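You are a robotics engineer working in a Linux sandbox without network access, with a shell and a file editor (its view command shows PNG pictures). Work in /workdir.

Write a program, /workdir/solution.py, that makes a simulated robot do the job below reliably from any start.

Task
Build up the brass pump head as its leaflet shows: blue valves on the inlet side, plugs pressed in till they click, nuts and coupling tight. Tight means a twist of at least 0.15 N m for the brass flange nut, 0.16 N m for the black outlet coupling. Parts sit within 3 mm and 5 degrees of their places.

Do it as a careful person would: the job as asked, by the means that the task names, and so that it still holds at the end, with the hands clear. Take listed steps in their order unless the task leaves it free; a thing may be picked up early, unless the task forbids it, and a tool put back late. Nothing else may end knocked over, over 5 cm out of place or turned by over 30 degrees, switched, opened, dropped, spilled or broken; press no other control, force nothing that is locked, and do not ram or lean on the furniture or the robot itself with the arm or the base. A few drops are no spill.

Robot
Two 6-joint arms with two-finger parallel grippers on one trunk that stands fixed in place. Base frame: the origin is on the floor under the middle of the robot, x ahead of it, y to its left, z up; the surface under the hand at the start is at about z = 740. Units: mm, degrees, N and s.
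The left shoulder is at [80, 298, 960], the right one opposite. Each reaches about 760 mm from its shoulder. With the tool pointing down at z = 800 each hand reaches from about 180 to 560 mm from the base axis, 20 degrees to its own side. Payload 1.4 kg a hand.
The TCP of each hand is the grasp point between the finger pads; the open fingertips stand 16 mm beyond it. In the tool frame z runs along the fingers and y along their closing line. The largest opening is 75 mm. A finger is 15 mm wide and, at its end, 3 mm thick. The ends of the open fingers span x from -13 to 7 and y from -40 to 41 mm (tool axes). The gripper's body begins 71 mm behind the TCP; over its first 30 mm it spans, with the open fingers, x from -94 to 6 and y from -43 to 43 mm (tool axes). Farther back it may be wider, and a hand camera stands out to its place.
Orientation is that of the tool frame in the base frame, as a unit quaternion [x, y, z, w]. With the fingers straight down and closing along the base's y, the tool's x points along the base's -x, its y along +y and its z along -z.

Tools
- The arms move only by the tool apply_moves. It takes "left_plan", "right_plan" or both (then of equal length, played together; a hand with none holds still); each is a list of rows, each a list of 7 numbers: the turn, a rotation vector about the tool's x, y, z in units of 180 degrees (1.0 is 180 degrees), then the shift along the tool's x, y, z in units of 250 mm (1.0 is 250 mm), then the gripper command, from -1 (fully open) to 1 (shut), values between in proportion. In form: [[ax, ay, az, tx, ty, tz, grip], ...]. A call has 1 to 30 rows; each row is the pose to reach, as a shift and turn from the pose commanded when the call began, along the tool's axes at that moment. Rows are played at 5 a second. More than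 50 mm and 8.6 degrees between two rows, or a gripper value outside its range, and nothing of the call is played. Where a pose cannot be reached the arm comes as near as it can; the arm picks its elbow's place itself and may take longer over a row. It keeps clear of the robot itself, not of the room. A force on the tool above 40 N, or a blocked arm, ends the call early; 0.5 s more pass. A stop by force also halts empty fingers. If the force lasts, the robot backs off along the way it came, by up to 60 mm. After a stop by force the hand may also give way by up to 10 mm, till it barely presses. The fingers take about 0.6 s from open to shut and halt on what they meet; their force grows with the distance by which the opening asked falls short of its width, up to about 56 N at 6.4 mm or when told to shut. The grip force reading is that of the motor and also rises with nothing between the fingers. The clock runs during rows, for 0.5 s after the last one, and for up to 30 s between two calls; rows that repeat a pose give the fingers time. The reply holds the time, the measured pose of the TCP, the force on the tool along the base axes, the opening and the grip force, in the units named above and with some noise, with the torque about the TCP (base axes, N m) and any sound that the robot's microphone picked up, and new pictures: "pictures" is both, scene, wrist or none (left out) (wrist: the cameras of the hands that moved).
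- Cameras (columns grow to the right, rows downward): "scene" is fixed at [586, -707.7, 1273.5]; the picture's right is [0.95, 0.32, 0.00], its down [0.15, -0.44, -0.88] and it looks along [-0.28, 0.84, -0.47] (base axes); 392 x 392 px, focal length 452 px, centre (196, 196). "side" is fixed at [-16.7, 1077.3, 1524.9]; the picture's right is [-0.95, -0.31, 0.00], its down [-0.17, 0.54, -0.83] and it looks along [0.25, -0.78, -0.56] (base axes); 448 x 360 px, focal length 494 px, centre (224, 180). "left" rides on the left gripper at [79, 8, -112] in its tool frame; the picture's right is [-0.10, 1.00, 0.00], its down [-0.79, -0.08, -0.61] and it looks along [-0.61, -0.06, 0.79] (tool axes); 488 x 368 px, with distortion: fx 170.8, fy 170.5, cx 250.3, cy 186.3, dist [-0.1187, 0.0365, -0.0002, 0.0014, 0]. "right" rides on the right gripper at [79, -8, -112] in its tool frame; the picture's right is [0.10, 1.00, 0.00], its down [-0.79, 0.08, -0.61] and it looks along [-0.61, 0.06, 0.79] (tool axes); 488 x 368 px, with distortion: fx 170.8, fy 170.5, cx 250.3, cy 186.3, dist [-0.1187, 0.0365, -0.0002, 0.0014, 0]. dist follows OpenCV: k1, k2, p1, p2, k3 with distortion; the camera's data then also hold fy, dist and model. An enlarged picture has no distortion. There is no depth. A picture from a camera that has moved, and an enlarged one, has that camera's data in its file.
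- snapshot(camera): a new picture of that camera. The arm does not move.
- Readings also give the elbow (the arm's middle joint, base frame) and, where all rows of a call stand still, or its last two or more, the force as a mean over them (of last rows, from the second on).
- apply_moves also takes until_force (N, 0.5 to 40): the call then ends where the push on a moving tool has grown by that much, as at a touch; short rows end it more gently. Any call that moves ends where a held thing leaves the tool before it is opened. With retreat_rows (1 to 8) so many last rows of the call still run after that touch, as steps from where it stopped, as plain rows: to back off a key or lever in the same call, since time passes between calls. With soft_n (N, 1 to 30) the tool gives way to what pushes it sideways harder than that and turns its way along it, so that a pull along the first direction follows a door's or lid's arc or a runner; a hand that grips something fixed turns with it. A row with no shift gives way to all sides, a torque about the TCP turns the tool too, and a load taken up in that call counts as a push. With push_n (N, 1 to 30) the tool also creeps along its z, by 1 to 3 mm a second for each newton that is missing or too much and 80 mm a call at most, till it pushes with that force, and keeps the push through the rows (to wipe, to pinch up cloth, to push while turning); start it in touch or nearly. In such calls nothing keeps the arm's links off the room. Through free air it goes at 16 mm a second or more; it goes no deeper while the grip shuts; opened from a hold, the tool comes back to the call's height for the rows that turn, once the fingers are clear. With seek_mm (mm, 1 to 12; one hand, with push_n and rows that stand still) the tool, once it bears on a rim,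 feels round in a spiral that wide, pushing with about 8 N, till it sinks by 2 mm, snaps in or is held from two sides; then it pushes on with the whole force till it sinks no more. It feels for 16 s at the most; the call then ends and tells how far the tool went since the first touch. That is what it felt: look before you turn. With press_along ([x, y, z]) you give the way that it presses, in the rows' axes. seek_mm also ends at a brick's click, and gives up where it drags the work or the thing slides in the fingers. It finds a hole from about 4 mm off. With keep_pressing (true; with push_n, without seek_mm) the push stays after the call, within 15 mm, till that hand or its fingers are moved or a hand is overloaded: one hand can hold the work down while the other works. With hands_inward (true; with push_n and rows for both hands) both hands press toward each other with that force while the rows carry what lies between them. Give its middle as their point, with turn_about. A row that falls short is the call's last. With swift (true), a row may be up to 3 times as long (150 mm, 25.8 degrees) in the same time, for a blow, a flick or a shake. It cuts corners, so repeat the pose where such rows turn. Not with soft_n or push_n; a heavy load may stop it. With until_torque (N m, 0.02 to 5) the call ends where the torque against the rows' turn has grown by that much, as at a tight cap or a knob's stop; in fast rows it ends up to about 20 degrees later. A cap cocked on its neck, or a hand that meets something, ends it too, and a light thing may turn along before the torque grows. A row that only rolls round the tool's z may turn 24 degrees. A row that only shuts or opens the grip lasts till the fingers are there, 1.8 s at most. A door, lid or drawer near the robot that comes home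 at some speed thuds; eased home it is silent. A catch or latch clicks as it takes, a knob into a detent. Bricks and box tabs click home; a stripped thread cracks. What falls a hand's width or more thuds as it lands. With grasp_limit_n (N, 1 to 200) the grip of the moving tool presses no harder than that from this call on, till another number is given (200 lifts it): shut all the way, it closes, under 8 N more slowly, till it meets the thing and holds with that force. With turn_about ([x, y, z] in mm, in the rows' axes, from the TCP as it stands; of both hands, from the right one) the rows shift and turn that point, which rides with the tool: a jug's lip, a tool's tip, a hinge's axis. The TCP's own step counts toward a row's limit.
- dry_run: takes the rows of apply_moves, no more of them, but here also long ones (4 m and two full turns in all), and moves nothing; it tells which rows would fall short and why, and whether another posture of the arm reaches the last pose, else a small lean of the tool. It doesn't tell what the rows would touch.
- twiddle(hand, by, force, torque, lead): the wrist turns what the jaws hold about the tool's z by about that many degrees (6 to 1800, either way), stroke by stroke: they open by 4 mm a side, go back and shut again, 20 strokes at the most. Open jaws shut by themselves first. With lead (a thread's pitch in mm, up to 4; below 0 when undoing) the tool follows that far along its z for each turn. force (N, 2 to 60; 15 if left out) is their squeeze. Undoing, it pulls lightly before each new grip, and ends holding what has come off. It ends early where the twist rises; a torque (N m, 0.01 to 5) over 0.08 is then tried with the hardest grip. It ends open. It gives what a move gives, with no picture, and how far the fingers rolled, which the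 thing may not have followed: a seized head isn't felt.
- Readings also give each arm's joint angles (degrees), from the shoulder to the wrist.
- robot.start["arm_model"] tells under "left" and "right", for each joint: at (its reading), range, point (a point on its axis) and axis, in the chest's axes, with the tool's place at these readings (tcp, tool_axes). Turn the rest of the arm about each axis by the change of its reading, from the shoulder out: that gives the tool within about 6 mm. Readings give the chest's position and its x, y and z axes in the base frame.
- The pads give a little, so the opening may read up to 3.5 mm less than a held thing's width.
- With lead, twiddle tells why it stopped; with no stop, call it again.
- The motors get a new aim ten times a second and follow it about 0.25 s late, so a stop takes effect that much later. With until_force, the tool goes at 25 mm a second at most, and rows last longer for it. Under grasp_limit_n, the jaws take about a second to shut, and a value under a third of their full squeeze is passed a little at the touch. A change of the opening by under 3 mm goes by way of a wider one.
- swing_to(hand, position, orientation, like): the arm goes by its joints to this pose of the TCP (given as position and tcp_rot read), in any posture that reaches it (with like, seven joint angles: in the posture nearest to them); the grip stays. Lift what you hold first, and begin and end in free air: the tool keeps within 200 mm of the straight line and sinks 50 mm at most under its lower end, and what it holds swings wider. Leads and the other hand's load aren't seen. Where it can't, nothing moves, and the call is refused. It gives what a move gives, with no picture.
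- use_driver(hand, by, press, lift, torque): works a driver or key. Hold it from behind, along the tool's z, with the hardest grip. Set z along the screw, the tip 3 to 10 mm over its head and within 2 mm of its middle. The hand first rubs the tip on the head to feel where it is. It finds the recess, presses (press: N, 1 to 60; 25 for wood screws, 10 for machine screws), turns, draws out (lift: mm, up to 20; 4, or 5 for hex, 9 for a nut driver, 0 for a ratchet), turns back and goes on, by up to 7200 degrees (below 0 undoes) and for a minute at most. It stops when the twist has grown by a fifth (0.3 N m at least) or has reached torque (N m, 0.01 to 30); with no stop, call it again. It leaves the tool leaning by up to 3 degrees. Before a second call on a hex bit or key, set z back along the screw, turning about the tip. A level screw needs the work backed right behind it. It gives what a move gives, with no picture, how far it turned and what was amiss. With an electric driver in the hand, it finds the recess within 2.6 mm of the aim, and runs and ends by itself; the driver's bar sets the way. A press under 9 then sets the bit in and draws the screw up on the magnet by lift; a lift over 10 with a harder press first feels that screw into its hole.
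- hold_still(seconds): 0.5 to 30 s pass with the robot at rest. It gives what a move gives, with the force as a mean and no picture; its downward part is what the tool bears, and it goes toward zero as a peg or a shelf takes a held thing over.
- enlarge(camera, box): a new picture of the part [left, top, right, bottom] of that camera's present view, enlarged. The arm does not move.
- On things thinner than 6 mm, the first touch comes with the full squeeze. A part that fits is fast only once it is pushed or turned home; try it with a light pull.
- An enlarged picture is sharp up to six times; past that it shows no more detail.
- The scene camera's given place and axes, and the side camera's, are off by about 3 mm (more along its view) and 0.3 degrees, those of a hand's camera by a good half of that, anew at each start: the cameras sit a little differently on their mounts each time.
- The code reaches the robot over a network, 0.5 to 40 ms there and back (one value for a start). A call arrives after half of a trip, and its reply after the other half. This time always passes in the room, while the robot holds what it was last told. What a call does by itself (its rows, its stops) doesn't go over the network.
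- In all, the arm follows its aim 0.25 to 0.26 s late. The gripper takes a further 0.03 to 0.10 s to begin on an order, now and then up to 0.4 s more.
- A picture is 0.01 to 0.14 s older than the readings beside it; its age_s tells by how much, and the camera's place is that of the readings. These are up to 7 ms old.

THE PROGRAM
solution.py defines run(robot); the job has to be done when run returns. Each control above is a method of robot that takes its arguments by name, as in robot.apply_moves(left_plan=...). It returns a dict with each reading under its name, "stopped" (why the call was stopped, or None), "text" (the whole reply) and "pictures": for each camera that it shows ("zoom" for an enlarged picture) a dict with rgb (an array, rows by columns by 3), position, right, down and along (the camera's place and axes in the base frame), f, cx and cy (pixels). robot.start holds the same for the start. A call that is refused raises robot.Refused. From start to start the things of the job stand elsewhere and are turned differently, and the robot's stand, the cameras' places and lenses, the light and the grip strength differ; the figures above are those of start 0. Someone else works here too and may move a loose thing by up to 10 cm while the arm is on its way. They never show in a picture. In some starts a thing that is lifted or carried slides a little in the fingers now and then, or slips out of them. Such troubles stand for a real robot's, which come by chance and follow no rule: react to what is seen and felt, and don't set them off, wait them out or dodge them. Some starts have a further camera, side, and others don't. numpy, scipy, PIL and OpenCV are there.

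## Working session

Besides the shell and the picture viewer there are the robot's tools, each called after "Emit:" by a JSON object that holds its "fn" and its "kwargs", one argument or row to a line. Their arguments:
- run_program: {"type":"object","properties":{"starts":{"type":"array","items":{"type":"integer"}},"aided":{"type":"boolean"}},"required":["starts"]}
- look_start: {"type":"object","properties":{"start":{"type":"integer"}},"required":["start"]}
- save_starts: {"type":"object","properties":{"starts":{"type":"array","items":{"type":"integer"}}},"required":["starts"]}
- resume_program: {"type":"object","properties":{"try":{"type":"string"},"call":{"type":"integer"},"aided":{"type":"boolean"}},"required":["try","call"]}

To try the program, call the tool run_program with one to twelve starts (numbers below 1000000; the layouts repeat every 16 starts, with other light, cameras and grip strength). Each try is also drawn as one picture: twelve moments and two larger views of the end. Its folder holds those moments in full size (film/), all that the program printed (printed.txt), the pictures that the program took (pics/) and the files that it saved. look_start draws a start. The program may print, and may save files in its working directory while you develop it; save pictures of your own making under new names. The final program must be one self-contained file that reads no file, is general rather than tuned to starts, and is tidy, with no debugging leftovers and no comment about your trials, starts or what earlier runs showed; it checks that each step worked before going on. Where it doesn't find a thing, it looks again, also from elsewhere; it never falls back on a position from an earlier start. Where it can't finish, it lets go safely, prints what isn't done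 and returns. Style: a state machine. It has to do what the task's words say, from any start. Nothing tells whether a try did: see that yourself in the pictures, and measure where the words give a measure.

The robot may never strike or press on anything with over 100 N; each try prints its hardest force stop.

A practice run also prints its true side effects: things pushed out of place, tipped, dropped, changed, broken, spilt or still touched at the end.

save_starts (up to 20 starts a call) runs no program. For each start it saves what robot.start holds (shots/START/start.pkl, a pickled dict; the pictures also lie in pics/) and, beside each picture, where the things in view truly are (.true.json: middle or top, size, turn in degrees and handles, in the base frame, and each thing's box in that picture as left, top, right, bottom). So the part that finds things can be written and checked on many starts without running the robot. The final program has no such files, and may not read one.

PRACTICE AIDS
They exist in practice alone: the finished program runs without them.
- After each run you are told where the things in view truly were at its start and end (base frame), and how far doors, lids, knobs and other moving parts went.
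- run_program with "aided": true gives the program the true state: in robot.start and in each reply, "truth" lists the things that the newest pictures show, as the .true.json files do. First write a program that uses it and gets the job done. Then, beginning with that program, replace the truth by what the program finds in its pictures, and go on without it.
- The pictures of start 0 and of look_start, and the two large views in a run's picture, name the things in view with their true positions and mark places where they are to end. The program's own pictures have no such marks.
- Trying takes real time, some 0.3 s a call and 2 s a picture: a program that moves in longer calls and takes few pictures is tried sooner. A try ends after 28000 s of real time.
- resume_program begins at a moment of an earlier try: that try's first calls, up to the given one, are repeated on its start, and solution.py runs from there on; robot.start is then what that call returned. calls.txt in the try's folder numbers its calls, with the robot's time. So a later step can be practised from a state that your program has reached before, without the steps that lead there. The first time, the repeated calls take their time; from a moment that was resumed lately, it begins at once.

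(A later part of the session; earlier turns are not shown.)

```bash
cd /workdir && cat src/d_arm.py && cat src/f_parts.py && cat tools/build.py && cat src/../tools/hook.py 2>/dev/null | head -120; ls tools exp
```

```text
# ----------------------------------------------------------------------------------------------
# The arms. Their joints are: azimuth, shoulder, elbow, wrist pitch, wrist side and roll.
# ----------------------------------------------------------------------------------------------

AZIMUTH, SHOULDER, ELBOW, PITCH, SIDE, ROLL = range(6)
AXES = (Z, Y, Y, Y, X, Z)
LINKS = np.array([(20, 0, 0), (0, 0, 264), (-60, 0, 245), (0, 0, 74), (0, 0, 0), (44, 0, 166.3)])
LOWEST = np.array([-140, -85, 24, -87, -80, -117]) * DEG
HIGHEST = np.array([140, 115, 172, 87, 80, 117]) * DEG
FRICTION = np.array([0.3, 0.27, 0.3, 0.6, 0.7, 0.8]) * DEG     # how far an aim must lead its joint,
LOAD_FRICTION = np.array([0, 0.27, 0.22, 0.6, 0.4, 0]) * DEG   # and more for each 100 mm of lever
BALANCE = np.array([0, -0.2, -0.1, -0.1, 0, 0]) * DEG          # the lead at which a joint is at ease
STIFFNESS = np.array([80, 80, 80, 10, 10, 10]) * 1000.0        # N mm for each radian of lead
SIDE_READING = np.array([0, 0, 0, 0, 90, 0])                   # what a straight wrist reads
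OPEN = 75.0


class Mishap(Exception):
    """A step didn't go as it should."""


class Chain:
    """An arm's nominal kinematics, for one set of joint angles or a stack of them."""

    def __init__(self, foot):
        self.foot = np.asarray(foot, float)

    def frames(self, q):
        """The tool's pose, and each joint's axis with a point on it."""
        frame, axes, points = Pose(self.foot), [], []
        for angle, axis, link in zip(np.moveaxis(q, -1, 0), AXES, LINKS):
            frame = frame @ spin(axis, angle)
            axes.append(frame.R @ axis)
            points.append(frame.p)
            frame = frame @ Pose(link)
        return frame, np.stack(axes, -2), np.stack(points, -2)

    def pose(self, q):
        return self.frames(q)[0]

    def jacobian(self, q, point=(0, 0, 0)):
        """How a point of the tool moves and the tool turns with each joint, in the base's axes."""
        tool, axes, points = self.frames(q)
        return np.r_[np.cross(axes, tool @ point - points).T, axes.T]

    def levers(self, q, point=(-20, 0, -100)):
        """The lever about each joint of the hand's weight, or one at another point, in units of 100 mm."""
        tool, axes, points = self.frames(q)
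        return (np.cross(Z, (tool @ point)[..., None, :] - points) * axes).sum(-1) / 100

    def give(self, q, point, force):
        """How far the joints give under a weight at a point of the tool."""
        return 100 * self.levers(q, point) * force / STIFFNESS

    def friction(self, q):
        return FRICTION + LOAD_FRICTION * abs(self.levers(q))

    def joints(self, tool):
        """The angles that give a pose; where it is too far, the elbow's is below its range."""
        wrist = tool @ -LINKS[ROLL] - self.foot
        azimuth = np.arctan2(wrist[..., 1], wrist[..., 0])
        R = spin(Z, -azimuth).R @ tool.R
        pitch = np.arctan2(R[..., 0, 2], R[..., 2, 2]) % (2 * math.pi)
        out = norm(wrist[..., :2], axis=-1) - LINKS[AZIMUTH, 0] - LINKS[PITCH, 2] * np.sin(pitch)
        up = wrist[..., 2] - LINKS[PITCH, 2] * np.cos(pitch)
        upper, fore = norm(LINKS[SHOULDER]), norm(LINKS[ELBOW])
        bend = np.arccos(np.clip((out ** 2 + up ** 2 - upper ** 2 - fore ** 2) / (2 * upper * fore), -1, 1))
        shoulder = np.arctan2(out, up) - np.arctan2(fore * np.sin(bend), upper + fore * np.cos(bend))
        elbow = bend - math.atan2(LINKS[ELBOW, 0], LINKS[ELBOW, 2])
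        return np.stack([azimuth, shoulder, elbow, pitch - shoulder - elbow,
                         -np.arcsin(np.clip(R[..., 1, 2], -1, 1)), np.arctan2(R[..., 1, 0], R[..., 1, 1])], -1)


def slack(q):
    """How far joint angles are inside their ranges."""
    return np.minimum(q - LOWEST, HIGHEST - q).min(-1)


class Calibration:
    """What lies between an arm's readings and its hand's true pose, learned by a Kalman filter.

    The state's rows are the joints' offsets, play and sag, a twist of the arm's foot, one of the
    hand, and a remainder that holds only near the posture in which it was seen.
    """

    def __init__(self, chain):
        self.chain, self.seen_at = chain, np.zeros(6)
        self.state = np.zeros((6, 6))
        self.state[1] = np.array([-0.19, -0.11, -0.03, -0.09, -0.15, -0.15]) * DEG
        self.state[2] = np.array([0, 0.07, 0, 0.7, 0.4, 0.35]) * DEG
        self.remainder = spread(0.7, 0.2)
        self.covariance = np.diag(np.r_[
            (np.array([0.7, 0.7, 0.7, 2, 2, 3] + [0.03] * 6 + [0.01, 0.1, 0.1, 0.2, 0.2, 0.5]) * DEG) ** 2,
            np.diag(spread([7, 7, 3], 0.5)), np.diag(spread(2, 0.4)), np.diag(self.remainder)])

    def _causes(self, q, lead):
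        return np.array([np.ones_like(q), np.clip(lead / self.chain.friction(q), -1, 1), self.chain.levers(q)])

    def _error(self, q, lead):
        return np.einsum("c...j,cj->...j", self._causes(q, lead), self.state[:3])

    @property
    def base(self):
        return Pose(self.chain.foot).twisted(self.state[3]) @ Pose(-self.chain.foot)

    @property
    def hand(self):
        return Pose().twisted(self.state[4] + self.state[5])

    def pose(self, q, lead=0.0):
        return self.base @ self.chain.pose(q + self._error(q, lead)) @ self.hand

    def joints(self, tool):
        q = self.chain.joints(self.base.inv @ tool @ self.hand.inv)
        return q - self._error(q, 0.0)

    def _jacobian(self, q, lead):
        tool = self.chain.pose(q)
        by_joint = np.kron(np.eye(2), tool.R.T) @ self.chain.jacobian(q)
        return np.hstack([by_joint * cause for cause in self._causes(q, lead)]
                         + [(tool.inv @ Pose(self.chain.foot)).adjoint, np.eye(6), np.eye(6)])

    def doubt(self, q, lead):
        """Moves the filter on to this posture and gives the covariance of the hand's twist."""
        keep = math.exp(-norm(q - self.seen_at) / (25 * DEG) - 0.03)
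        self.seen_at = q
        self.state[5] *= keep
        self.covariance[30:] *= keep
        self.covariance[:, 30:] *= keep
        self.covariance[30:, 30:] += (1 - keep ** 2) * self.remainder
        jacobian = self._jacobian(q, lead)
        return jacobian @ self.covariance @ jacobian.T

    def learn(self, q, lead, tool, information, pull):
        """Takes in a sighting of the hand at the pose tool."""
        jacobian = self._jacobian(q, lead)
        self.covariance = np.linalg.inv(np.linalg.inv(self.covariance) + jacobian.T @ information @ jacobian)
        change = self.covariance @ jacobian.T @ (information @ self.pose(q, lead).twist_to(tool) + pull)
        self.state += change.reshape(6, 6)


def row_counts(poses):
    """How many rows each step along a stack of poses takes at full speed."""
    steps = poses[:-1].twist_to(poses[1:])
    return np.maximum(norm(steps[:, :3], axis=1) / 48, norm(steps[:, 3:], axis=1) / (8.3 * DEG))


class Arm:
    """One arm with its gripper and camera. q holds its read joint angles, aim the commanded ones."""

    def __init__(self, robot, side):
        self.robot, self.side = robot, side
        model = robot.start["arm_model"][side]
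        mirror = model["axis"][0][2]
        self.signs = np.array([mirror, 1, 1, 1, mirror, mirror])
        self.chain = Chain(np.r_[model["point"][0][:2], 0] + np.round(robot.start["chest position"]))
        self.calibration = Calibration(self.chain)
        self.lens = robot.start["pictures"][side]
        self.tint = mat_hue(hues(self.lens["rgb"]))
        self.aim = self._angles(model["at"])
        self.mount = self.chain.pose(self.aim).inv @ camera_pose(self.lens)
        self.opening, self.weight, self.heard = OPEN, 0.0, ""
        self.rest = np.array([math.copysign(50, self.chain.foot[1]), 0, 100, 75, 0, 0]) * DEG
        self._take(robot.start)

    def _angles(self, reading):
        return (np.delete(reading, 2) - SIDE_READING) * self.signs * DEG

    def _take(self, reply):
        q = self._angles(reply[self.side + "_joint angles"])
        jacobian = self.chain.jacobian(q)[:3]
        miss = reply[self.side + "_position"] - self.chain.pose(q).p
        self.q = q + jacobian.T @ np.linalg.solve(jacobian @ jacobian.T + 200 ** 2 * np.eye(3), miss)
        self.width, self.squeeze = reply[self.side + "_width"], reply[self.side + "_finger_force"]
        self.force = np.array(reply[self.side + "_wrist_force"])
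        self.torque = np.array(reply[self.side + "_ft_torque"])
        self.heard += str(reply.get("heard", ""))

    @property
    def tool(self):
        return self.calibration.pose(self.q, self.aim - self.q)

    @property
    def resting(self):
        return abs(self.q - self.rest).max() < 5 * DEG

    @property
    def clicked(self):
        return "snap" in self.heard or "click" in self.heard

    @property
    def friction(self):
        return self.chain.friction(self.q)

    def balanced(self, q):
        """The aims that keep the joints at ease at these angles, with what the hand carries."""
        return q + BALANCE - self.chain.give(q, (0, 0, TIP - 10), self.weight)

    @property
    def lead(self):
        return self.aim - self.balanced(self.q)

    def play(self, aims, opening=None, **options):
        """Sends the joints' aims as rows; tells whether a stop on torque ended them."""
        self.opening = self.opening if opening is None else opening
        aims = np.r_[[self.aim], aims]
        counts = np.ceil(1.02 * row_counts(self.chain.pose(aims)) + 1e-6).astype(int)
        aims = np.concatenate([np.linspace(a, b, n + 1)[1:] for a, b, n in zip(aims, aims[1:], counts)])
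        for part in np.array_split(aims, math.ceil(len(aims) / 30)):
            steps = self.chain.pose(self.aim).twist_to(self.chain.pose(part))
            rows = np.c_[steps[:, 3:] / math.pi, steps[:, :3] / 250, np.full(len(part), 1 - 2 * self.opening / OPEN)]
            reply = self.robot.apply_moves(**{self.side + "_plan": rows.tolist()}, **options)
            self._take(reply)
            self.aim = part[-1]
            if reply["stopped"] or "short by" in reply["text"]:
                self.aim = self.balanced(self.q)
                self.anchor()
            if not reply["stopped"] and abs(self.aim - part[-1]).max() > 5 * DEG:
                raise Mishap(f"the {self.side} arm didn't get there")
            if reply["stopped"] and "torque" not in reply["stopped"]:
                raise Mishap(f"the {self.side} arm was stopped: {reply['stopped']}")
            if reply["stopped"]:
                return True
        return False

    def anchor(self):
        """Sets the aim outright, for rows count from it and a stop leaves it unknown."""
        tool = self.chain.pose(self.aim)
        reading = np.insert(self.aim * self.signs / DEG + SIDE_READING, 2, 0)
        try:
            self._take(self.robot.swing_to(hand=self.side, position=tool.p.tolist(), like=reading.tolist(),
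                                           orientation=Rotation.from_matrix(tool.R).as_quat().tolist()))
        except self.robot.Refused:
            self.aim = self.q

    @property
    def eased(self):
        """An aim close to the present one at which no joint is about to slip."""
        return self.balanced(self.q) + np.clip(self.lead, -0.4 * self.friction, 0.4 * self.friction)

    def bearing_down(self, q, point, force):
        """The aim at which a point of the tool presses down with a force."""
        return q + BALANCE + self.chain.give(q, point, force) + self.chain.friction(q) * (np.arange(6) == SHOULDER)

    def follow(self, path, speed=0.9, rest=0):
        """Moves along joint angles, with each aim leading its joint by as much as friction needs."""
        path = np.r_[[self.q], path]
        along = np.r_[0, np.cumsum(row_counts(self.chain.pose(path)) + 1e-9)]
        count = math.ceil(along[-1] / speed) + 2
        pace = np.minimum(np.minimum(np.arange(count, 0, -1), np.arange(count) + 1), 3)
        stops = np.cumsum(pace) / pace.sum() * along[-1]
        at, way, aims = self.q, np.zeros(6), []
        for q in np.transpose([np.interp(stops, along, angles) for angles in path.T]):
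            moves = ((q - at) * way > 0) | (abs(q - at) > 0.1 * DEG)
            at, way = np.where(moves, q, at), np.where(moves, np.sign(q - at), way)
            aims.append(self.balanced(at) + self.chain.friction(at) * way)
        self.play(aims + aims[-1:] * rest)

    def glide(self, tool, speed=0.3, rest=0):
        """Moves the tool straight to a pose, or as far towards it as the joints allow."""
        path = self.calibration.joints(self.tool.twisted(np.outer(np.linspace(0, 1, 9)[1:], self.tool.twist_to(tool))))
        path = path[np.minimum.accumulate(slack(path)) > 1 * DEG]
        if len(path):
            self.follow(path, speed, rest)

    def grip(self, opening, limit=200):
        """Moves the fingers, and waits till they are there or squeeze something."""
        self.weight = 0.0
        if abs(self.lead).max() > 2 * DEG:
            self.play([self.eased])
        for _ in range(3):
            self.play([self.eased], opening, grasp_limit_n=limit)
            if abs(self.width - opening) < 3 or (not opening and self.squeeze > 18):
                break

    def look(self, points, least=0.0):
        """An enlarged picture round these points, without the gripper; None if they are out of view."""
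        box = picture_box(self.lens, (self.tool @ self.mount).inv @ points, least)
        if box is None:
            return None
        picture = self.robot.enlarge(camera=self.side, box=box)["pictures"]["zoom"]
        self.q = self.chain.joints(camera_pose(picture) @ self.mount.inv)
        to_camera = self.mount.inv.adjoint
        doubt = to_camera @ self.calibration.doubt(self.q, self.aim - self.q) @ to_camera.T
        view = View(picture, self.tint, self.tool @ self.mount, doubt)
        for piece in gripper_pieces(self.width + (7 if self.opening < self.width - 3 else 0)):
            view.hide(self.mount.inv @ piece, 2.0)
        return view

    def learn(self, view, fit, place):
        """Refines the calibration by the fit of a thing whose place is known."""
        to_thing = (self.mount @ fit.pose).inv.adjoint
        self.calibration.learn(self.q, self.aim - self.q, place @ (self.mount @ fit.pose).inv,
                               to_thing.T @ fit.information @ to_thing, -to_thing.T @ fit.pull)
        view.pose = self.tool @ self.mount
# ----------------------------------------------------------------------------------------------
# The parts, the leaflet's steps, and telling one part from another
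# ----------------------------------------------------------------------------------------------


@dataclass(eq=False)
class Kind:
    name: str
    shape: Shape
    stuffs: tuple    # what it mostly looks like
    width: float     # between the pads
    tip: float       # the fingertips stay this far above its base
    sides: int       # from how many directions it can be gripped
    rim: float       # height of its base over the mat where it meets the head,
    entered: float   # where it is safely in,
    seat: float      # and where it is home
    places: list
    weight: float = 0.0
    twist: float = 0.0    # N m at which it is tight, if it is screwed on
    pitch: float = 0.0

    @property
    def widest(self):
        return np.ptp(self.shape.corners[:, 0])

    @property
    def toppling(self):
        """The tilt from which the part falls over rather than back on its base."""
        corners = self.shape.corners
        return math.atan2(corners[corners[:, 2] < 1, 0].max(), 0.6 * self.shape.height)

    def load(self, held):
        """Balls round the part where the hand holds it."""
        radius = math.hypot(self.widest, self.shape.height) / 2
        reach = Y * max(self.shape.corners[:, 1].max() - radius, 0)
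        return ball_row(held @ (self.shape.middle - reach), held @ (self.shape.middle + reach),
                        1 + round(2 * reach[1] / radius), radius)


ROUND = 24
BLUE_VALVES = Kind("blue valve", BLUE_VALVE, (BLUE,), 14, 17, ROUND, 56, 43, 34, PORTS[:3])
RED_VALVES = Kind("red valve", RED_VALVE, (RED,), 14, 17, ROUND, 56, 43, 34, PORTS[3:])
PLUGS = Kind("plug", PLUG, (STEEL,), 28, 11, ROUND, 56, 52, 48, PORTS, 0.6)
COVERS = Kind("cover", COVER, (STEEL, PLATE), 30, 0, 2, 88.5, 74, 68, [(-ROW_X, 0), (ROW_X, 0)], 3.3)
NUTS = Kind("nut", NUT, (BRASS,), 19, 4.5, 6, 88.5, 83.5, 76, STUDS, 0.2, 0.15, 1.25)
JETTERS = Kind("jetter", JETTER, (BRASS,), 16, 16, ROUND, 75.3, 66, 58, [OUTLET])
COUPLINGS = Kind("coupling", COUPLING, (STEEL,), 36, 12, ROUND, 75.3, 67.5, 61.5, [OUTLET], 0.5, 0.16, 1.5)
KINDS = [BLUE_VALVES, RED_VALVES, PLUGS, COVERS, NUTS, JETTERS, COUPLINGS]    # in the leaflet's order


@dataclass(eq=False)
class Part:
    kind: Kind
    pose: Pose
    score: float = 1.0

    @property
    def middle(self):
        return self.pose @ self.kind.shape.middle

    @property
    def upright(self):
        return self.pose.up[2] > 0.95

    @property
    def lying(self):
        return abs(self.pose.up[2]) < 0.5 and self.kind is not COVERS

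    @property
    def heading(self):
        axis = self.pose.up if self.lying else self.pose.R[:, 0]
        return math.atan2(axis[1], axis[0])

    def doubt(self, shift, angle):
        """Covariance of a part at rest whose place is unsure by shift and whose heading by angle."""
        pivot = Pose(self.middle) @ spin(Z, self.heading)
        if self.kind is COVERS:
            return spread_about(self.pose, pivot, [shift, shift, 1.5], [0.7, 0.7 + self.pose.tilt / (4 * DEG), angle])
        if self.lying:
            return spread_about(self.pose, pivot, [shift, shift, 1], [10, 4, angle])
        return spread([shift, shift, 0.3], [0.1, 0.1, angle if self.kind is NUTS else 1])


def resting_parts(kind, point, heading):
    """The ways in which a part may rest at a point, each with a handicap for being less usual."""
    if kind is COVERS:
        for height, axis, tilt in ((16, X, 0), (4, X, 0), (12, Y, -30), (12, Y, 30), (13, X, -5), (13, X, 5)):
            place = Pose([*point[:2], MAT_Z + height]) @ spin(Z, heading) @ spin(axis, tilt * DEG)
            yield Part(kind, place @ Pose(-kind.shape.middle)), 0.005 * (tilt != 0)
        return
    for yaw, tilt, handicap in [(0, 0, 0), (0, 180, 0.05)] + [(yaw, 90, 0.04) for yaw in range(0, 360, 60)]:
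        pose = Pose(point) @ spin(Z, yaw * DEG) @ spin(Y, tilt * DEG) @ Pose(-kind.shape.middle)
        yield Part(kind, pose.shifted(Z * (MAT_Z - (pose @ kind.shape.corners)[:, 2].min()))), handicap


def match(view, part, shift, angle):
    """The part moved onto its picture and scored by colours and edges, and how unlikely that move is."""
    shape, prior, covariance = part.kind.shape, view.pose.inv @ part.pose, part.doubt(shift, angle)
    fit = fit_edges(view, shape, fit_colours(view, shape, prior, covariance, 5, 80)[0], prior, covariance)
    colours = colour_scores(view, fit.pose, np.zeros((1, 6)), *probes(view, shape, fit.pose))[0]
    score = (colours + fit.support) / 2 * (fit.count >= 40)
    return Part(part.kind, view.pose @ fit.pose, score), surprise(prior, covariance, fit.pose)


def identify(view, point, heading, kinds):
    """The part that best explains what a picture shows at a point."""
    rated = []
    for kind in kinds:
        for guess, handicap in resting_parts(kind, point, heading):
            part, unlikely = match(view, guess, 6, 5 if kind is COVERS else 25)
            rated.append((part.score - handicap - 0.008 * unlikely * (kind is COVERS), part))
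    return max(rated, key=lambda pair: pair[0])[1]
"""python3 tools/build.py [final] [exp/foo.py] [RUN:CALL to resume from a snapshot]  -> solution.py   (final strips note()/peek() statements)"""
import sys,glob,pickle,zlib,base64,ast
args=sys.argv[1:]; final='final' in args
files=sorted(glob.glob('/workdir/src/[a-z]_*.py'))+[a for a in args if a.endswith('.py')]
text='\n\n\n'.join(open(f).read().strip('\n') for f in files)+'\n'
if final:
    drop=set()
    for n in ast.walk(ast.parse(text)):
        if isinstance(n,ast.Expr) and isinstance(n.value,ast.Call) and getattr(n.value.func,'id','') in('note','peek'): drop|=set(range(n.lineno,n.end_lineno+1))
    text=''.join(l for k,l in enumerate(text.splitlines(True),1) if k not in drop)
else:
    res='None'
    for a in args:
        if ':' in a:
            r,c=a.split(':'); st,S=pickle.load(open(glob.glob(f'/workdir/runs/{r}*')[0]+'/snaps.pkl','rb'))
            res='pickle.loads(zlib.decompress(base64.b64decode(%r)))'%base64.b64encode(zlib.compress(pickle.dumps(dict(S[int(c)],start=st))))
    text+='\n\n'+open('/workdir/tools/hook.py').read()+'RESUME='+res+'\n'
open('/workdir/solution.py','w').write(text); compile(text,'solution.py','exec'); print('built',args,text.count('\n'))
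# ---- development hook (not in the final program)
import pickle, time, traceback, base64, zlib
np.set_printoptions(precision=2, suppress=True, linewidth=200)
LOG=[]; FITS=[]; NOTES=[]; SNAPS={}; STATE=dict(t=0)
def note(*a):
    NOTES.append(f"[{len(LOG)} {STATE['t']:.0f}s] "+' '.join(f'{x:.2f}' if isinstance(x,(float,np.floating)) else ' '.join(str(x).split()).replace('[ ','[').replace(' ]',']') if isinstance(x,np.ndarray) else str(x) for x in a))
def twdeg(t): return np.r_[t[:3],np.degrees(t[3:])]
def peek(robot,c,r=45,cam='scene'):
    lens=robot.start['pictures'].get(cam); b=lens and picture_box(lens,camera_pose(lens).inv@ball(c,r))
    return b and robot.enlarge(camera=cam,box=b)['pictures']['zoom']
class Rec:
    def __init__(s, robot):
        s.r=robot; s.start=robot.start; s.Refused=robot.Refused
        if RESUME:
            pics={c:dict(p,rgb=np.zeros(p['rgb'],np.uint8)) for c,p in RESUME['start']['pictures'].items()}
            s.start={**RESUME['start'],**{k:v for k,v in robot.start.items() if k!='arm_model'},'pictures':pics}
    def __getattr__(s, name):
        def f(**kw):
            t0=time.time()
            try: rep=getattr(s.r,name)(**kw)
            except s.Refused as e: note('   >> refused',name,e); raise
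            d={k:v for k,v in rep.items() if k!='pictures'}; STATE['t']=rep.get('t',STATE['t'])
            d['pictures']={c:{a:b for a,b in p.items() if a!='rgb'} for c,p in rep.get('pictures',{}).items()}
            LOG.append(dict(n=len(LOG)+1,name=name,kw=kw,rep=d,dt=time.time()-t0))
            extra=[l for l in rep['text'].split('\n') if not l.startswith(('t:','left_','right_','chest','left joints allow','right joints allow'))]
            if extra and name not in('enlarge','snapshot','dry_run'): note('   >>',name,' | '.join(extra))
            return rep
        return f
_View_init=View.__init__
def _vi(s,*a,**k): _View_init(s,*a,**k); s.n=len(LOG); LOG[-1]['cam']=(s.pose.p,s.pose.R,s.doubt)
View.__init__=_vi
_fit_edges=fit_edges
def fit_edges(view,shape,start,prior,covariance,*a,**k):
    f=_fit_edges(view,shape,start,prior,covariance,*a,**k)
    name=next((n for n,v in globals().items() if v is shape),'HEAD')
    old=[i for i in range(max(0,len(FITS)-8),len(FITS)) if FITS[i]['n']==view.n and FITS[i]['name']==name]
    if old and FITS[old[0]]['support']>=f.support: return f
    if old: FITS.pop(old[0])
    FITS.append(dict(n=view.n,name=name,pix=visible_edges(view,shape,f.pose)[1].astype(np.float32),support=f.support,count=f.count,pose=(f.pose.p,f.pose.R),prior=(prior.p,prior.R),cov=covariance,cam=(view.pose.p,view.pose.R),hidden=cv2.imencode('.png',view.hidden)[1]))
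    return f
def _wrap(owner,name,after):
    old=getattr(owner,name) if owner else globals()[name]
    def new(*a,**k): r=old(*a,**k); after(r,*a); return r
    setattr(owner,name,new) if owner else globals().__setitem__(name,new)
_wrap(None,'identify',lambda p,v,pt,h,ks:note('  identify',p.kind.name,p.score,p.middle.round(1),'tilt',round(p.pose.tilt/DEG),'heading',round(p.heading/DEG)) if p.score>.45 and (STATE.get('state')!='survey' or p.score<.66 and p.score>.5 or p.pose.tilt>.03 and p.score>.5) else 0)
_wrap(None,'plan_pick',lambda p,*a:note('  plan',*((p.arm.side,p.cost,np.degrees(p.arm.calibration.joints(p.tool)).round(),'lean',round(180-p.tool.tilt/DEG)) if p else (None,))))
_wrap(None,'plan_drag',lambda p,*a:note('  dragplan',*((p.arm.side,p.cost,np.degrees(p.arm.calibration.joints(p.tool)).round(),p.tool@HEEL,p.track[-1]) if p else (None,))))
_learn=Arm.learn
def _l(s,v,f,pl):
    t=s.tool; _learn(s,v,f,pl)
    if norm(s.tool.p-t.p)>1.2 and STATE.get('state')!='survey' or f.support<.6: note('  sight',f.support,f.count,s.tool.p-t.p)
Arm.learn=_l
def _snap(j):
    b=j.bench
    SNAPS[len(LOG)]=dict(head=(b.head.p,b.head.R),parts=[(KINDS.index(p.kind),p.pose.p,p.pose.R,p.score) for p in b.parts],clear=np.packbits(b.clear),steps=[(KINDS.index(s.kind),s.place) for s in j.steps],poses=[s.pose and (s.pose.p,s.pose.R) for s in j.steps],bare=np.packbits(b.bare),tints=[a.tint for a in j.arms],arm=j.arms.index(j.arm),
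        arms=[dict(q=a.q,aim=a.aim,opening=a.opening,width=a.width,state=a.calibration.state.copy(),cov=a.calibration.covariance.copy(),seen=a.calibration.seen_at) for a in j.arms],state=STATE['state'])
def _restore(j):
    S=RESUME; b=j.bench=Bench(Pose(*S['head'])); b.parts=[Part(KINDS[k],Pose(p,R),s) for k,p,R,s in S['parts']]
    b.clear=np.unpackbits(S['clear']).reshape(b.clear.shape)>0; b._chart(); left=[(KINDS[k],p) for k,p in S['steps']]
    j.done=[Step(s.kind,s.place,Pose()) for s in j.steps if (s.kind,s.place) not in left]; b.build_up((s.kind,s.place) for s in j.done)
    b.bare=np.unpackbits(S.get('bare',S['clear'])).reshape(b.clear.shape)>0
    for a,t in zip(j.arms,S.get('tints',())): a.tint=t
    j.steps=[Step(*s,p and Pose(*p)) for s,p in zip(left,S.get('poses',[None]*30))]; j.arm=j.arms[S['arm']]
    for a,d in zip(j.arms,S['arms']):
        a.q,a.aim,a.opening,a.width=d['q'],d['aim'],d['opening'],d['width']; c=a.calibration; c.state,c.covariance,c.seen_at=d['state'],d['cov'],d['seen']
    return State[S['state'].upper()]
def _state(name):
    old=getattr(Job,name)
    def new(j):
        if name=='find_head' and RESUME: return _restore(j)
        STATE['state']=name; STATE['job']=j
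        if name in('choose','grasp','drag','recover','engage') and j.bench: _snap(j)
        if STATE['t']>globals().get("CAP",2900) and name!='finish': note('TIME CAP'); return State.FINISH
        if name not in('screw','regrip','align','insert','release','check'): note(name.upper(),*((j.kind.name,j.step.place) if name=='choose' and j.steps else ()))
        try: r=old(j)
        except (Mishap,j.robot.Refused) as e: note('MISHAP',e); raise
        if name=='survey': note('  parts',[sum(p.kind is k for p in j.bench.parts) for k in KINDS],j.bench.head.p)
        return r
    setattr(Job,name,new)
for _s in State: _state(_s.name.lower())
_run=run
def run(robot):
    robot=Rec(robot); t0=time.time(); c0=time.process_time()
    try: _run(robot)
    except BaseException: print(traceback.format_exc()[-1200:]); note(traceback.format_exc())
    finally:
        st={k:v for k,v in robot.start.items() if k!='pictures'}; st['pictures']={c:dict(p,rgb=np.shape(p['rgb'])) for c,p in robot.start['pictures'].items()}
        pickle.dump((st,LOG,FITS),open('log.pkl','wb')); pickle.dump((st,SNAPS),open('snaps.pkl','wb')); open('notes.txt','w').write('\n'.join(NOTES)+'\n')
        print(f"calls {len(LOG)} sim {STATE['t']:.0f} real {time.time()-t0:.0f} cpu {time.process_time()-c0:.0f}")
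exp:
D2.pkl
D8.pkl
base.py
heads.pkl
kin.py
mov.py
x0.py
x1.py
x2.py
x3.py
x4.py
x5.py
x6.py
x7.py
x8.py
x9.py

tools:
ba.py
build.py
covtest.py
d8.py
dev.py
hook.py
idtest.py
io_.py
mont.py
parts.py
pick.py
show.py
sub.py
```

```bash
cd /workdir && cp -r src /tmp/src_v5 && grep -n "MISHAP" runs/020_start71/notes.txt && awk '/CHOOSE plug/{c++} c>=1' runs/020_start71/notes.txt | grep -v "trim\|held 0.[789]" | head -120 | cut -c1-170
```

```text
52:[113 134s] MISHAP the blue valve doesn't lie as it did
182:[244 321s] MISHAP the plug doesn't go in
394:[549 878s] MISHAP the fingers didn't close on the nut
[146 183s] CHOOSE plug (-27.0, -43.0)
[146 183s]   plan right 5.67 [48. 56. 73. 21. 1. -2.] lean 30
[146 183s] APPROACH
[150 187s]   identify plug 0.77 [429.3 102.3 749.9] tilt 0 heading 0
[150 187s]   plan right 5.49 [48. 57. 72. 22. 1. -2.] lean 30
[150 187s] GRASP
[152 193s]   down [-1.58 0.76 -0.19]
[153 194s]   width 25.80
[155 196s]   held 0.50 [0.9 -0.8 0.1 0.7 -0.3 -0.]
[155 196s]     slid 0.51 [0.5 -1.2 0.4 0.8 -0.3 -0.] 0.50
[155 196s] CARRY
[157 198s]   held 0.58 [0. -0. -0. 0.4 -0.2 -0.]
[157 198s]     slid 0.58 [-0.2 -0.2 0.2 0.5 -0.3 -0.] 0.58
[157 198s]   sight 0.69 599 [-0.08 -1.75 -0.82]
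[159 201s]   held 0.49 [-0.1 0.2 0.1 0.1 -0.2 0.]
[159 201s]     slid 0.49 [-0. 0.2 0.1 0.2 -0.2 0.] 0.49
[164 210s]   peck 0 [-0.11 0.92 -2.83] [0.15 -0.07] 0.00 -2.83
[167 213s]   held 0.49 [0. -0.1 0. -0.1 -0.1 -0.]
[167 213s]     slid 0.49 [-0.1 -0.2 0.1 -0.2 -0.1 -0.] 0.49
[171 220s]   peck 1 [0.22 2.91 -5.68] [0.15 -0.12] 0.00 -5.68
[172 222s]   press 4 47.92 
[173 223s]   press 7 47.45 
[174 224s]   press 10 46.63 
[175 225s]   press 13 46.13 
[176 226s]   press 16 45.42 
[177 227s]   press 19 44.31 
[181 231s]   held 0.49 [-0. 0.1 -0. 0.2 -0.1 0.]
[181 231s]     slid 0.49 [0. 0.2 -0.1 0.2 -0. 0.] 0.49
[184 237s]   peck 2 [0.94 1.34 -7.22] [0.55 -0.46] 0.00 -7.22
[185 238s]   press 4 47.82 
[186 240s]   press 7 47.35 
[187 241s]   press 10 46.45 
[188 242s]   press 13 45.94 
[189 243s]   press 16 45.52 
[190 244s]   press 19 44.62 
[194 248s]   held 0.49 [-0. 0. 0. 0.1 0. -0.]
[194 248s]     slid 0.49 [-0.1 -0. 0.1 0.1 0. 0.] 0.49
[196 252s]   peck 3 [-0.15 2.39 -3.18] [0.6 -0.64] 0.00 -3.18
[199 255s]   held 0.52 [-0. -0.1 -0. -0.1 0. -0.]
[199 255s]     slid 0.52 [-0.1 -0.2 0.1 -0.1 0. -0.] 0.52
[200 257s]   peck 4 [0.4 1.27 -2.84] [0.18 -0.13] 0.00 -2.84
[203 260s]   held 0.54 [0. -0. 0. 0.1 0.1 -0.]
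[203 260s]     slid 0.54 [-0. -0. 0. 0.1 0.1 -0.] 0.54
[205 264s]   peck 5 [0.53 0.73 -2.76] [0.16 -0.14] 0.00 -2.76
[208 267s]   held 0.51 [-0. 0. -0. -0. 0. 0.]
[208 267s]     slid 0.51 [-0.1 0. 0. -0. 0. 0.] 0.51
[213 276s]   peck 6 [5.75 0.11 5.95] [-1.19 -0.57] 0.00 5.95
[216 279s]   held 0.49 [0.1 -0.2 0. -0.2 -0.1 -0.]
[216 279s]     slid 0.49 [-0. -0.3 0.1 -0.3 -0.1 -0.] 0.49
[219 285s]   peck 7 [1.04 1.98 -3.18] [0.05 -0.59] 0.00 -3.18
[222 288s]   held 0.50 [-0.1 0.1 0. 0. 0. 0.]
[222 288s]     slid 0.51 [-0. 0.2 -0. 0.1 -0. 0.] 0.51
[224 292s]   peck 8 [-2.36 2.42 -1.77] [0.63 -0.45] 0.00 -1.77
[227 295s]   held 0.51 [-0. 0.1 0. 0. -0. 0.]
[227 295s]     slid 0.51 [0.1 0.2 -0.1 0.1 -0. 0.] 0.51
[230 300s]   peck 9 [-1.17 -0.75 -1.61] [0.5 -0.] 0.00 -1.61
[233 303s]   held 0.50 [0.1 0.1 0. 0.1 0. 0.]
[233 303s]     slid 0.50 [0.3 0.4 -0.2 0.2 0. 0.] 0.50
[239 314s]   peck 10 [2.12 -1.37 6.66] [-0.55 0.11] 0.00 6.66
[242 317s]   held 0.50 [-0.1 -0. -0. -0. 0.1 -0.]
[242 317s]     slid 0.50 [-0.2 -0.1 0.1 -0. 0.2 -0.] 0.50
[244 321s]   peck 11 [4.4 -0.23 6.1] [-1.13 0.1] 0.00 6.10
[244 321s] MISHAP the plug doesn't go in
[244 321s] RECOVER
[245 323s] SET_DOWN
[245 323s]   spot [456.8 -281.44 766.2] 2.16 lean 28.55 tilt 0.44
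[248 330s]   set [-1.84 -2.13 -1.71]
[250 333s] SEARCH
[255 335s]   identify coupling 0.45 [540.2 -374.1 758.8] tilt 84 heading -89
[256 335s]   identify plug 0.83 [459.6 -284.7 749.8] tilt 0 heading 0
[256 335s] CHOOSE plug (-27.0, -43.0)
[256 335s]   plan right 5.60 [3. 36. 109. 16. 1. -2.] lean 20
[256 335s] APPROACH
[260 343s]   identify plug 0.79 [459.4 -284.9 749.8] tilt 0 heading 0
[260 343s]   plan right 5.20 [3. 36. 109. 16. 1. -2.] lean 20
[260 343s] GRASP
[261 347s]   down [0. -0.95 0.7]
[262 348s]   width 25.60
[264 350s]   held 0.54 [0. -1.3 -0.2 0.1 -0.3 0.]
[264 350s]     slid 0.54 [0.4 -1.3 -0.5 0.2 -0.4 0.] 0.53
[264 350s] CARRY
[266 354s]   held 0.57 [0.1 -0. -0.1 -0. -0.5 0.]
[266 354s]     slid 0.57 [0.4 0. -0.3 0. -0.7 0.] 0.57
[268 356s]   held 0.61 [0.2 0.1 -0. 0.1 -0.4 0.]
[268 356s]     slid 0.60 [0.5 0.1 -0.3 0. -0.5 0.] 0.60
[271 362s]   peck 0 [0.64 -0.19 -6.93] [0.36 0.19] 0.00 -6.93
[272 363s]   press 4 48.61 
[273 364s]   press 7 48.19 
[274 366s]    >> apply_moves heard: snap
[274 366s]   press 10 46.81 snap
[278 369s]   seated 0.72 122 [0.04 -0.01 0.6]
[278 369s] CHOOSE plug (-27.0, 0.0)
[278 369s]   plan right 5.43 [49. 42. 99. 9. -6. -13.] lean 30
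[278 369s] APPROACH
[283 374s]   identify plug 0.77 [361.7 66.2 749.8] tilt 0 heading 0
[283 374s]   plan right 5.09 [49. 43. 99. 9. -6. -13.] lean 30
[283 374s] GRASP
[284 379s]   down [0.62 -0.08 1.36]
[285 380s]   width 25.60
[287 382s]   held 0.50 [1.1 -0.2 0. 1.2 -0.1 0.]
[287 382s]     slid 0.50 [1.2 -0.1 -0. 1.3 -0.1 0.] 0.49
[287 382s] CARRY
[289 385s]   held 0.51 [0. 0. -0.1 0.4 -0.1 0.]
[289 385s]     slid 0.52 [0.1 0.1 -0. 0.6 -0.3 0.] 0.52
[291 388s]   held 0.52 [0. 0. 0.1 0.2 -0.1 -0.]
[291 388s]     slid 0.52 [-0.1 -0.3 0.3 0.3 -0.1 0.] 0.52
[292 390s]   peck 0 [0.69 0.7 -7.24] [0.14 -0.21] -0.00 -7.24
[293 391s]   press 4 48.16 
[294 392s]   press 7 47.45 
[295 394s]    >> apply_moves heard: snap
[295 394s]   press 10 45.88 snap
[299 397s]   seated 0.68 114 [-0.01 -0.01 0.41]
[299 397s] CHOOSE plug (-27.0, 43.0)
[299 397s]   plan left 5.95 [-9. 36. 110. 0. 3. 2.] lean 30
[299 397s] APPROACH
[305 407s]   identify plug 0.79 [516.1 220.8 749.7] tilt 0 heading 0
[305 407s]   plan left 5.48 [-9. 36. 111. -0. 3. 2.] lean 30
[305 407s] GRASP
[306 412s]   down [1.81 1.25 1.75]
[307 413s]   width 25.20
```

```bash
cd /workdir && cat tools/pick.py | head -20; ./py tools/pick.py a 3 520 71:155,159,167,181,194,268 && sed -n 95,125p runs/020_start71/notes.txt | cut -c1-170
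```

```text
"""./py tools/pick.py OUT cols size RUN:n,n,n ...: chosen enlarged pictures with their fits"""
from dev import *
out,cols,size=sys.argv[1],int(sys.argv[2]),int(sys.argv[3]); ims=[]
for arg in sys.argv[4:]:
    r,ns=arg.split(':'); r=r if '_' in r else os.path.basename(sorted(glob.glob(f'runs/*_start{r}'))[-1]); st,LOG,FITS,FF=getrun(r)
    for n in map(int,ns.split(',')):
        n=max(k for k in FF if k<=n); im=np.array(Image.open(FF[n]).convert('RGB')); k=size/max(im.shape[:2])
        im=cv2.resize(((im/255.)**.75*255).astype(np.uint8),None,fx=k,fy=k,interpolation=cv2.INTER_AREA if k<1 else cv2.INTER_CUBIC)
        F=sorted((x for x in FITS if x['n']==n),key=lambda x:(x['name']=='HEAD',-x['support']))[:3]
        for x,c in list(zip(F,[(0,255,255),(255,0,255),(255,128,0)]))[::-1]:
            for p in x['pix']:
                u=((p+.5)*k-.5).round().astype(int)
                if 0<=u[0]<im.shape[1] and 0<=u[1]<im.shape[0]: im[u[1],u[0]]=c
        ims.append(label(im,f"{r[9:]}:{n} "+' '.join(f"{x['name'][:5]} {x['support']:.2f}" for x in F)))
tile(ims,f'view/{out}.png',cols)
[157 198s]   sight 0.69 599 [-0.08 -1.75 -0.82]
[159 201s]   held 0.49 [-0.1 0.2 0.1 0.1 -0.2 0.]
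[159 201s]     slid 0.49 [-0. 0.2 0.1 0.2 -0.2 0.] 0.49
[159 201s]   trim [-0.97 -0.73 0.] [0.24 1.9 0.4 0.06 0.53 0.44]
[160 203s]   trim [3.65 -0.67 0.] [0.24 0.5 0.49 1.09 0.27 0.4]
[161 205s]   trim [-1.87 0.62 0.] [0.2 0.5 0.35 0.8 0.92 0.32]
[162 207s]   trim [-1.44 0.33 0.] [0.09 0.48 0.39 0.51 0.87 0.32]
[163 208s]   trim [0.55 -0.34 0.] [0.04 0.51 0.34 0.6 0.58 0.32]
[164 210s]   peck 0 [-0.11 0.92 -2.83] [0.15 -0.07] 0.00 -2.83
[167 213s]   held 0.49 [0. -0.1 0. -0.1 -0.1 -0.]
[167 213s]     slid 0.49 [-0.1 -0.2 0.1 -0.2 -0.1 -0.] 0.49
[167 213s]   trim [-0.95 -0.18 0.] [0.1 1.66 0.87 -0.47 0.09 -0.56]
[168 215s]   trim [0.31 -1.05 0.] [0.15 0.47 0.57 -0.72 0.01 -0.16]
[169 217s]   trim [0.6 2.3 0.] [0.07 0.5 0.34 0.06 0.75 -0.26]
[170 219s]   trim [-0.12 -0.01 0.] [0.09 0.47 0.12 -0.47 0.83 -0.16]
[171 220s]   peck 1 [0.22 2.91 -5.68] [0.15 -0.12] 0.00 -5.68
[172 222s]   press 4 47.92 
[173 223s]   press 7 47.45 
[174 224s]   press 10 46.63 
[175 225s]   press 13 46.13 
[176 226s]   press 16 45.42 
[177 227s]   press 19 44.31 
[181 231s]   held 0.49 [-0. 0.1 -0. 0.2 -0.1 0.]
[181 231s]     slid 0.49 [0. 0.2 -0.1 0.2 -0. 0.] 0.49
[181 231s]   trim [-3.01 0.04 0.] [-0.15 1.65 0.95 -0.64 0.87 -0.77]
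[182 234s]   trim [0.43 -1.71 0.] [-0.08 0.52 0.52 -0.87 0.64 -0.22]
[183 236s]   trim [-0.19 0. 0.] [-0.09 0.51 0.36 -0.3 0.62 -0.22]
[184 237s]   peck 2 [0.94 1.34 -7.22] [0.55 -0.46] 0.00 -7.22
[185 238s]   press 4 47.82 
[186 240s]   press 7 47.35 
[187 241s]   press 10 46.45 
```

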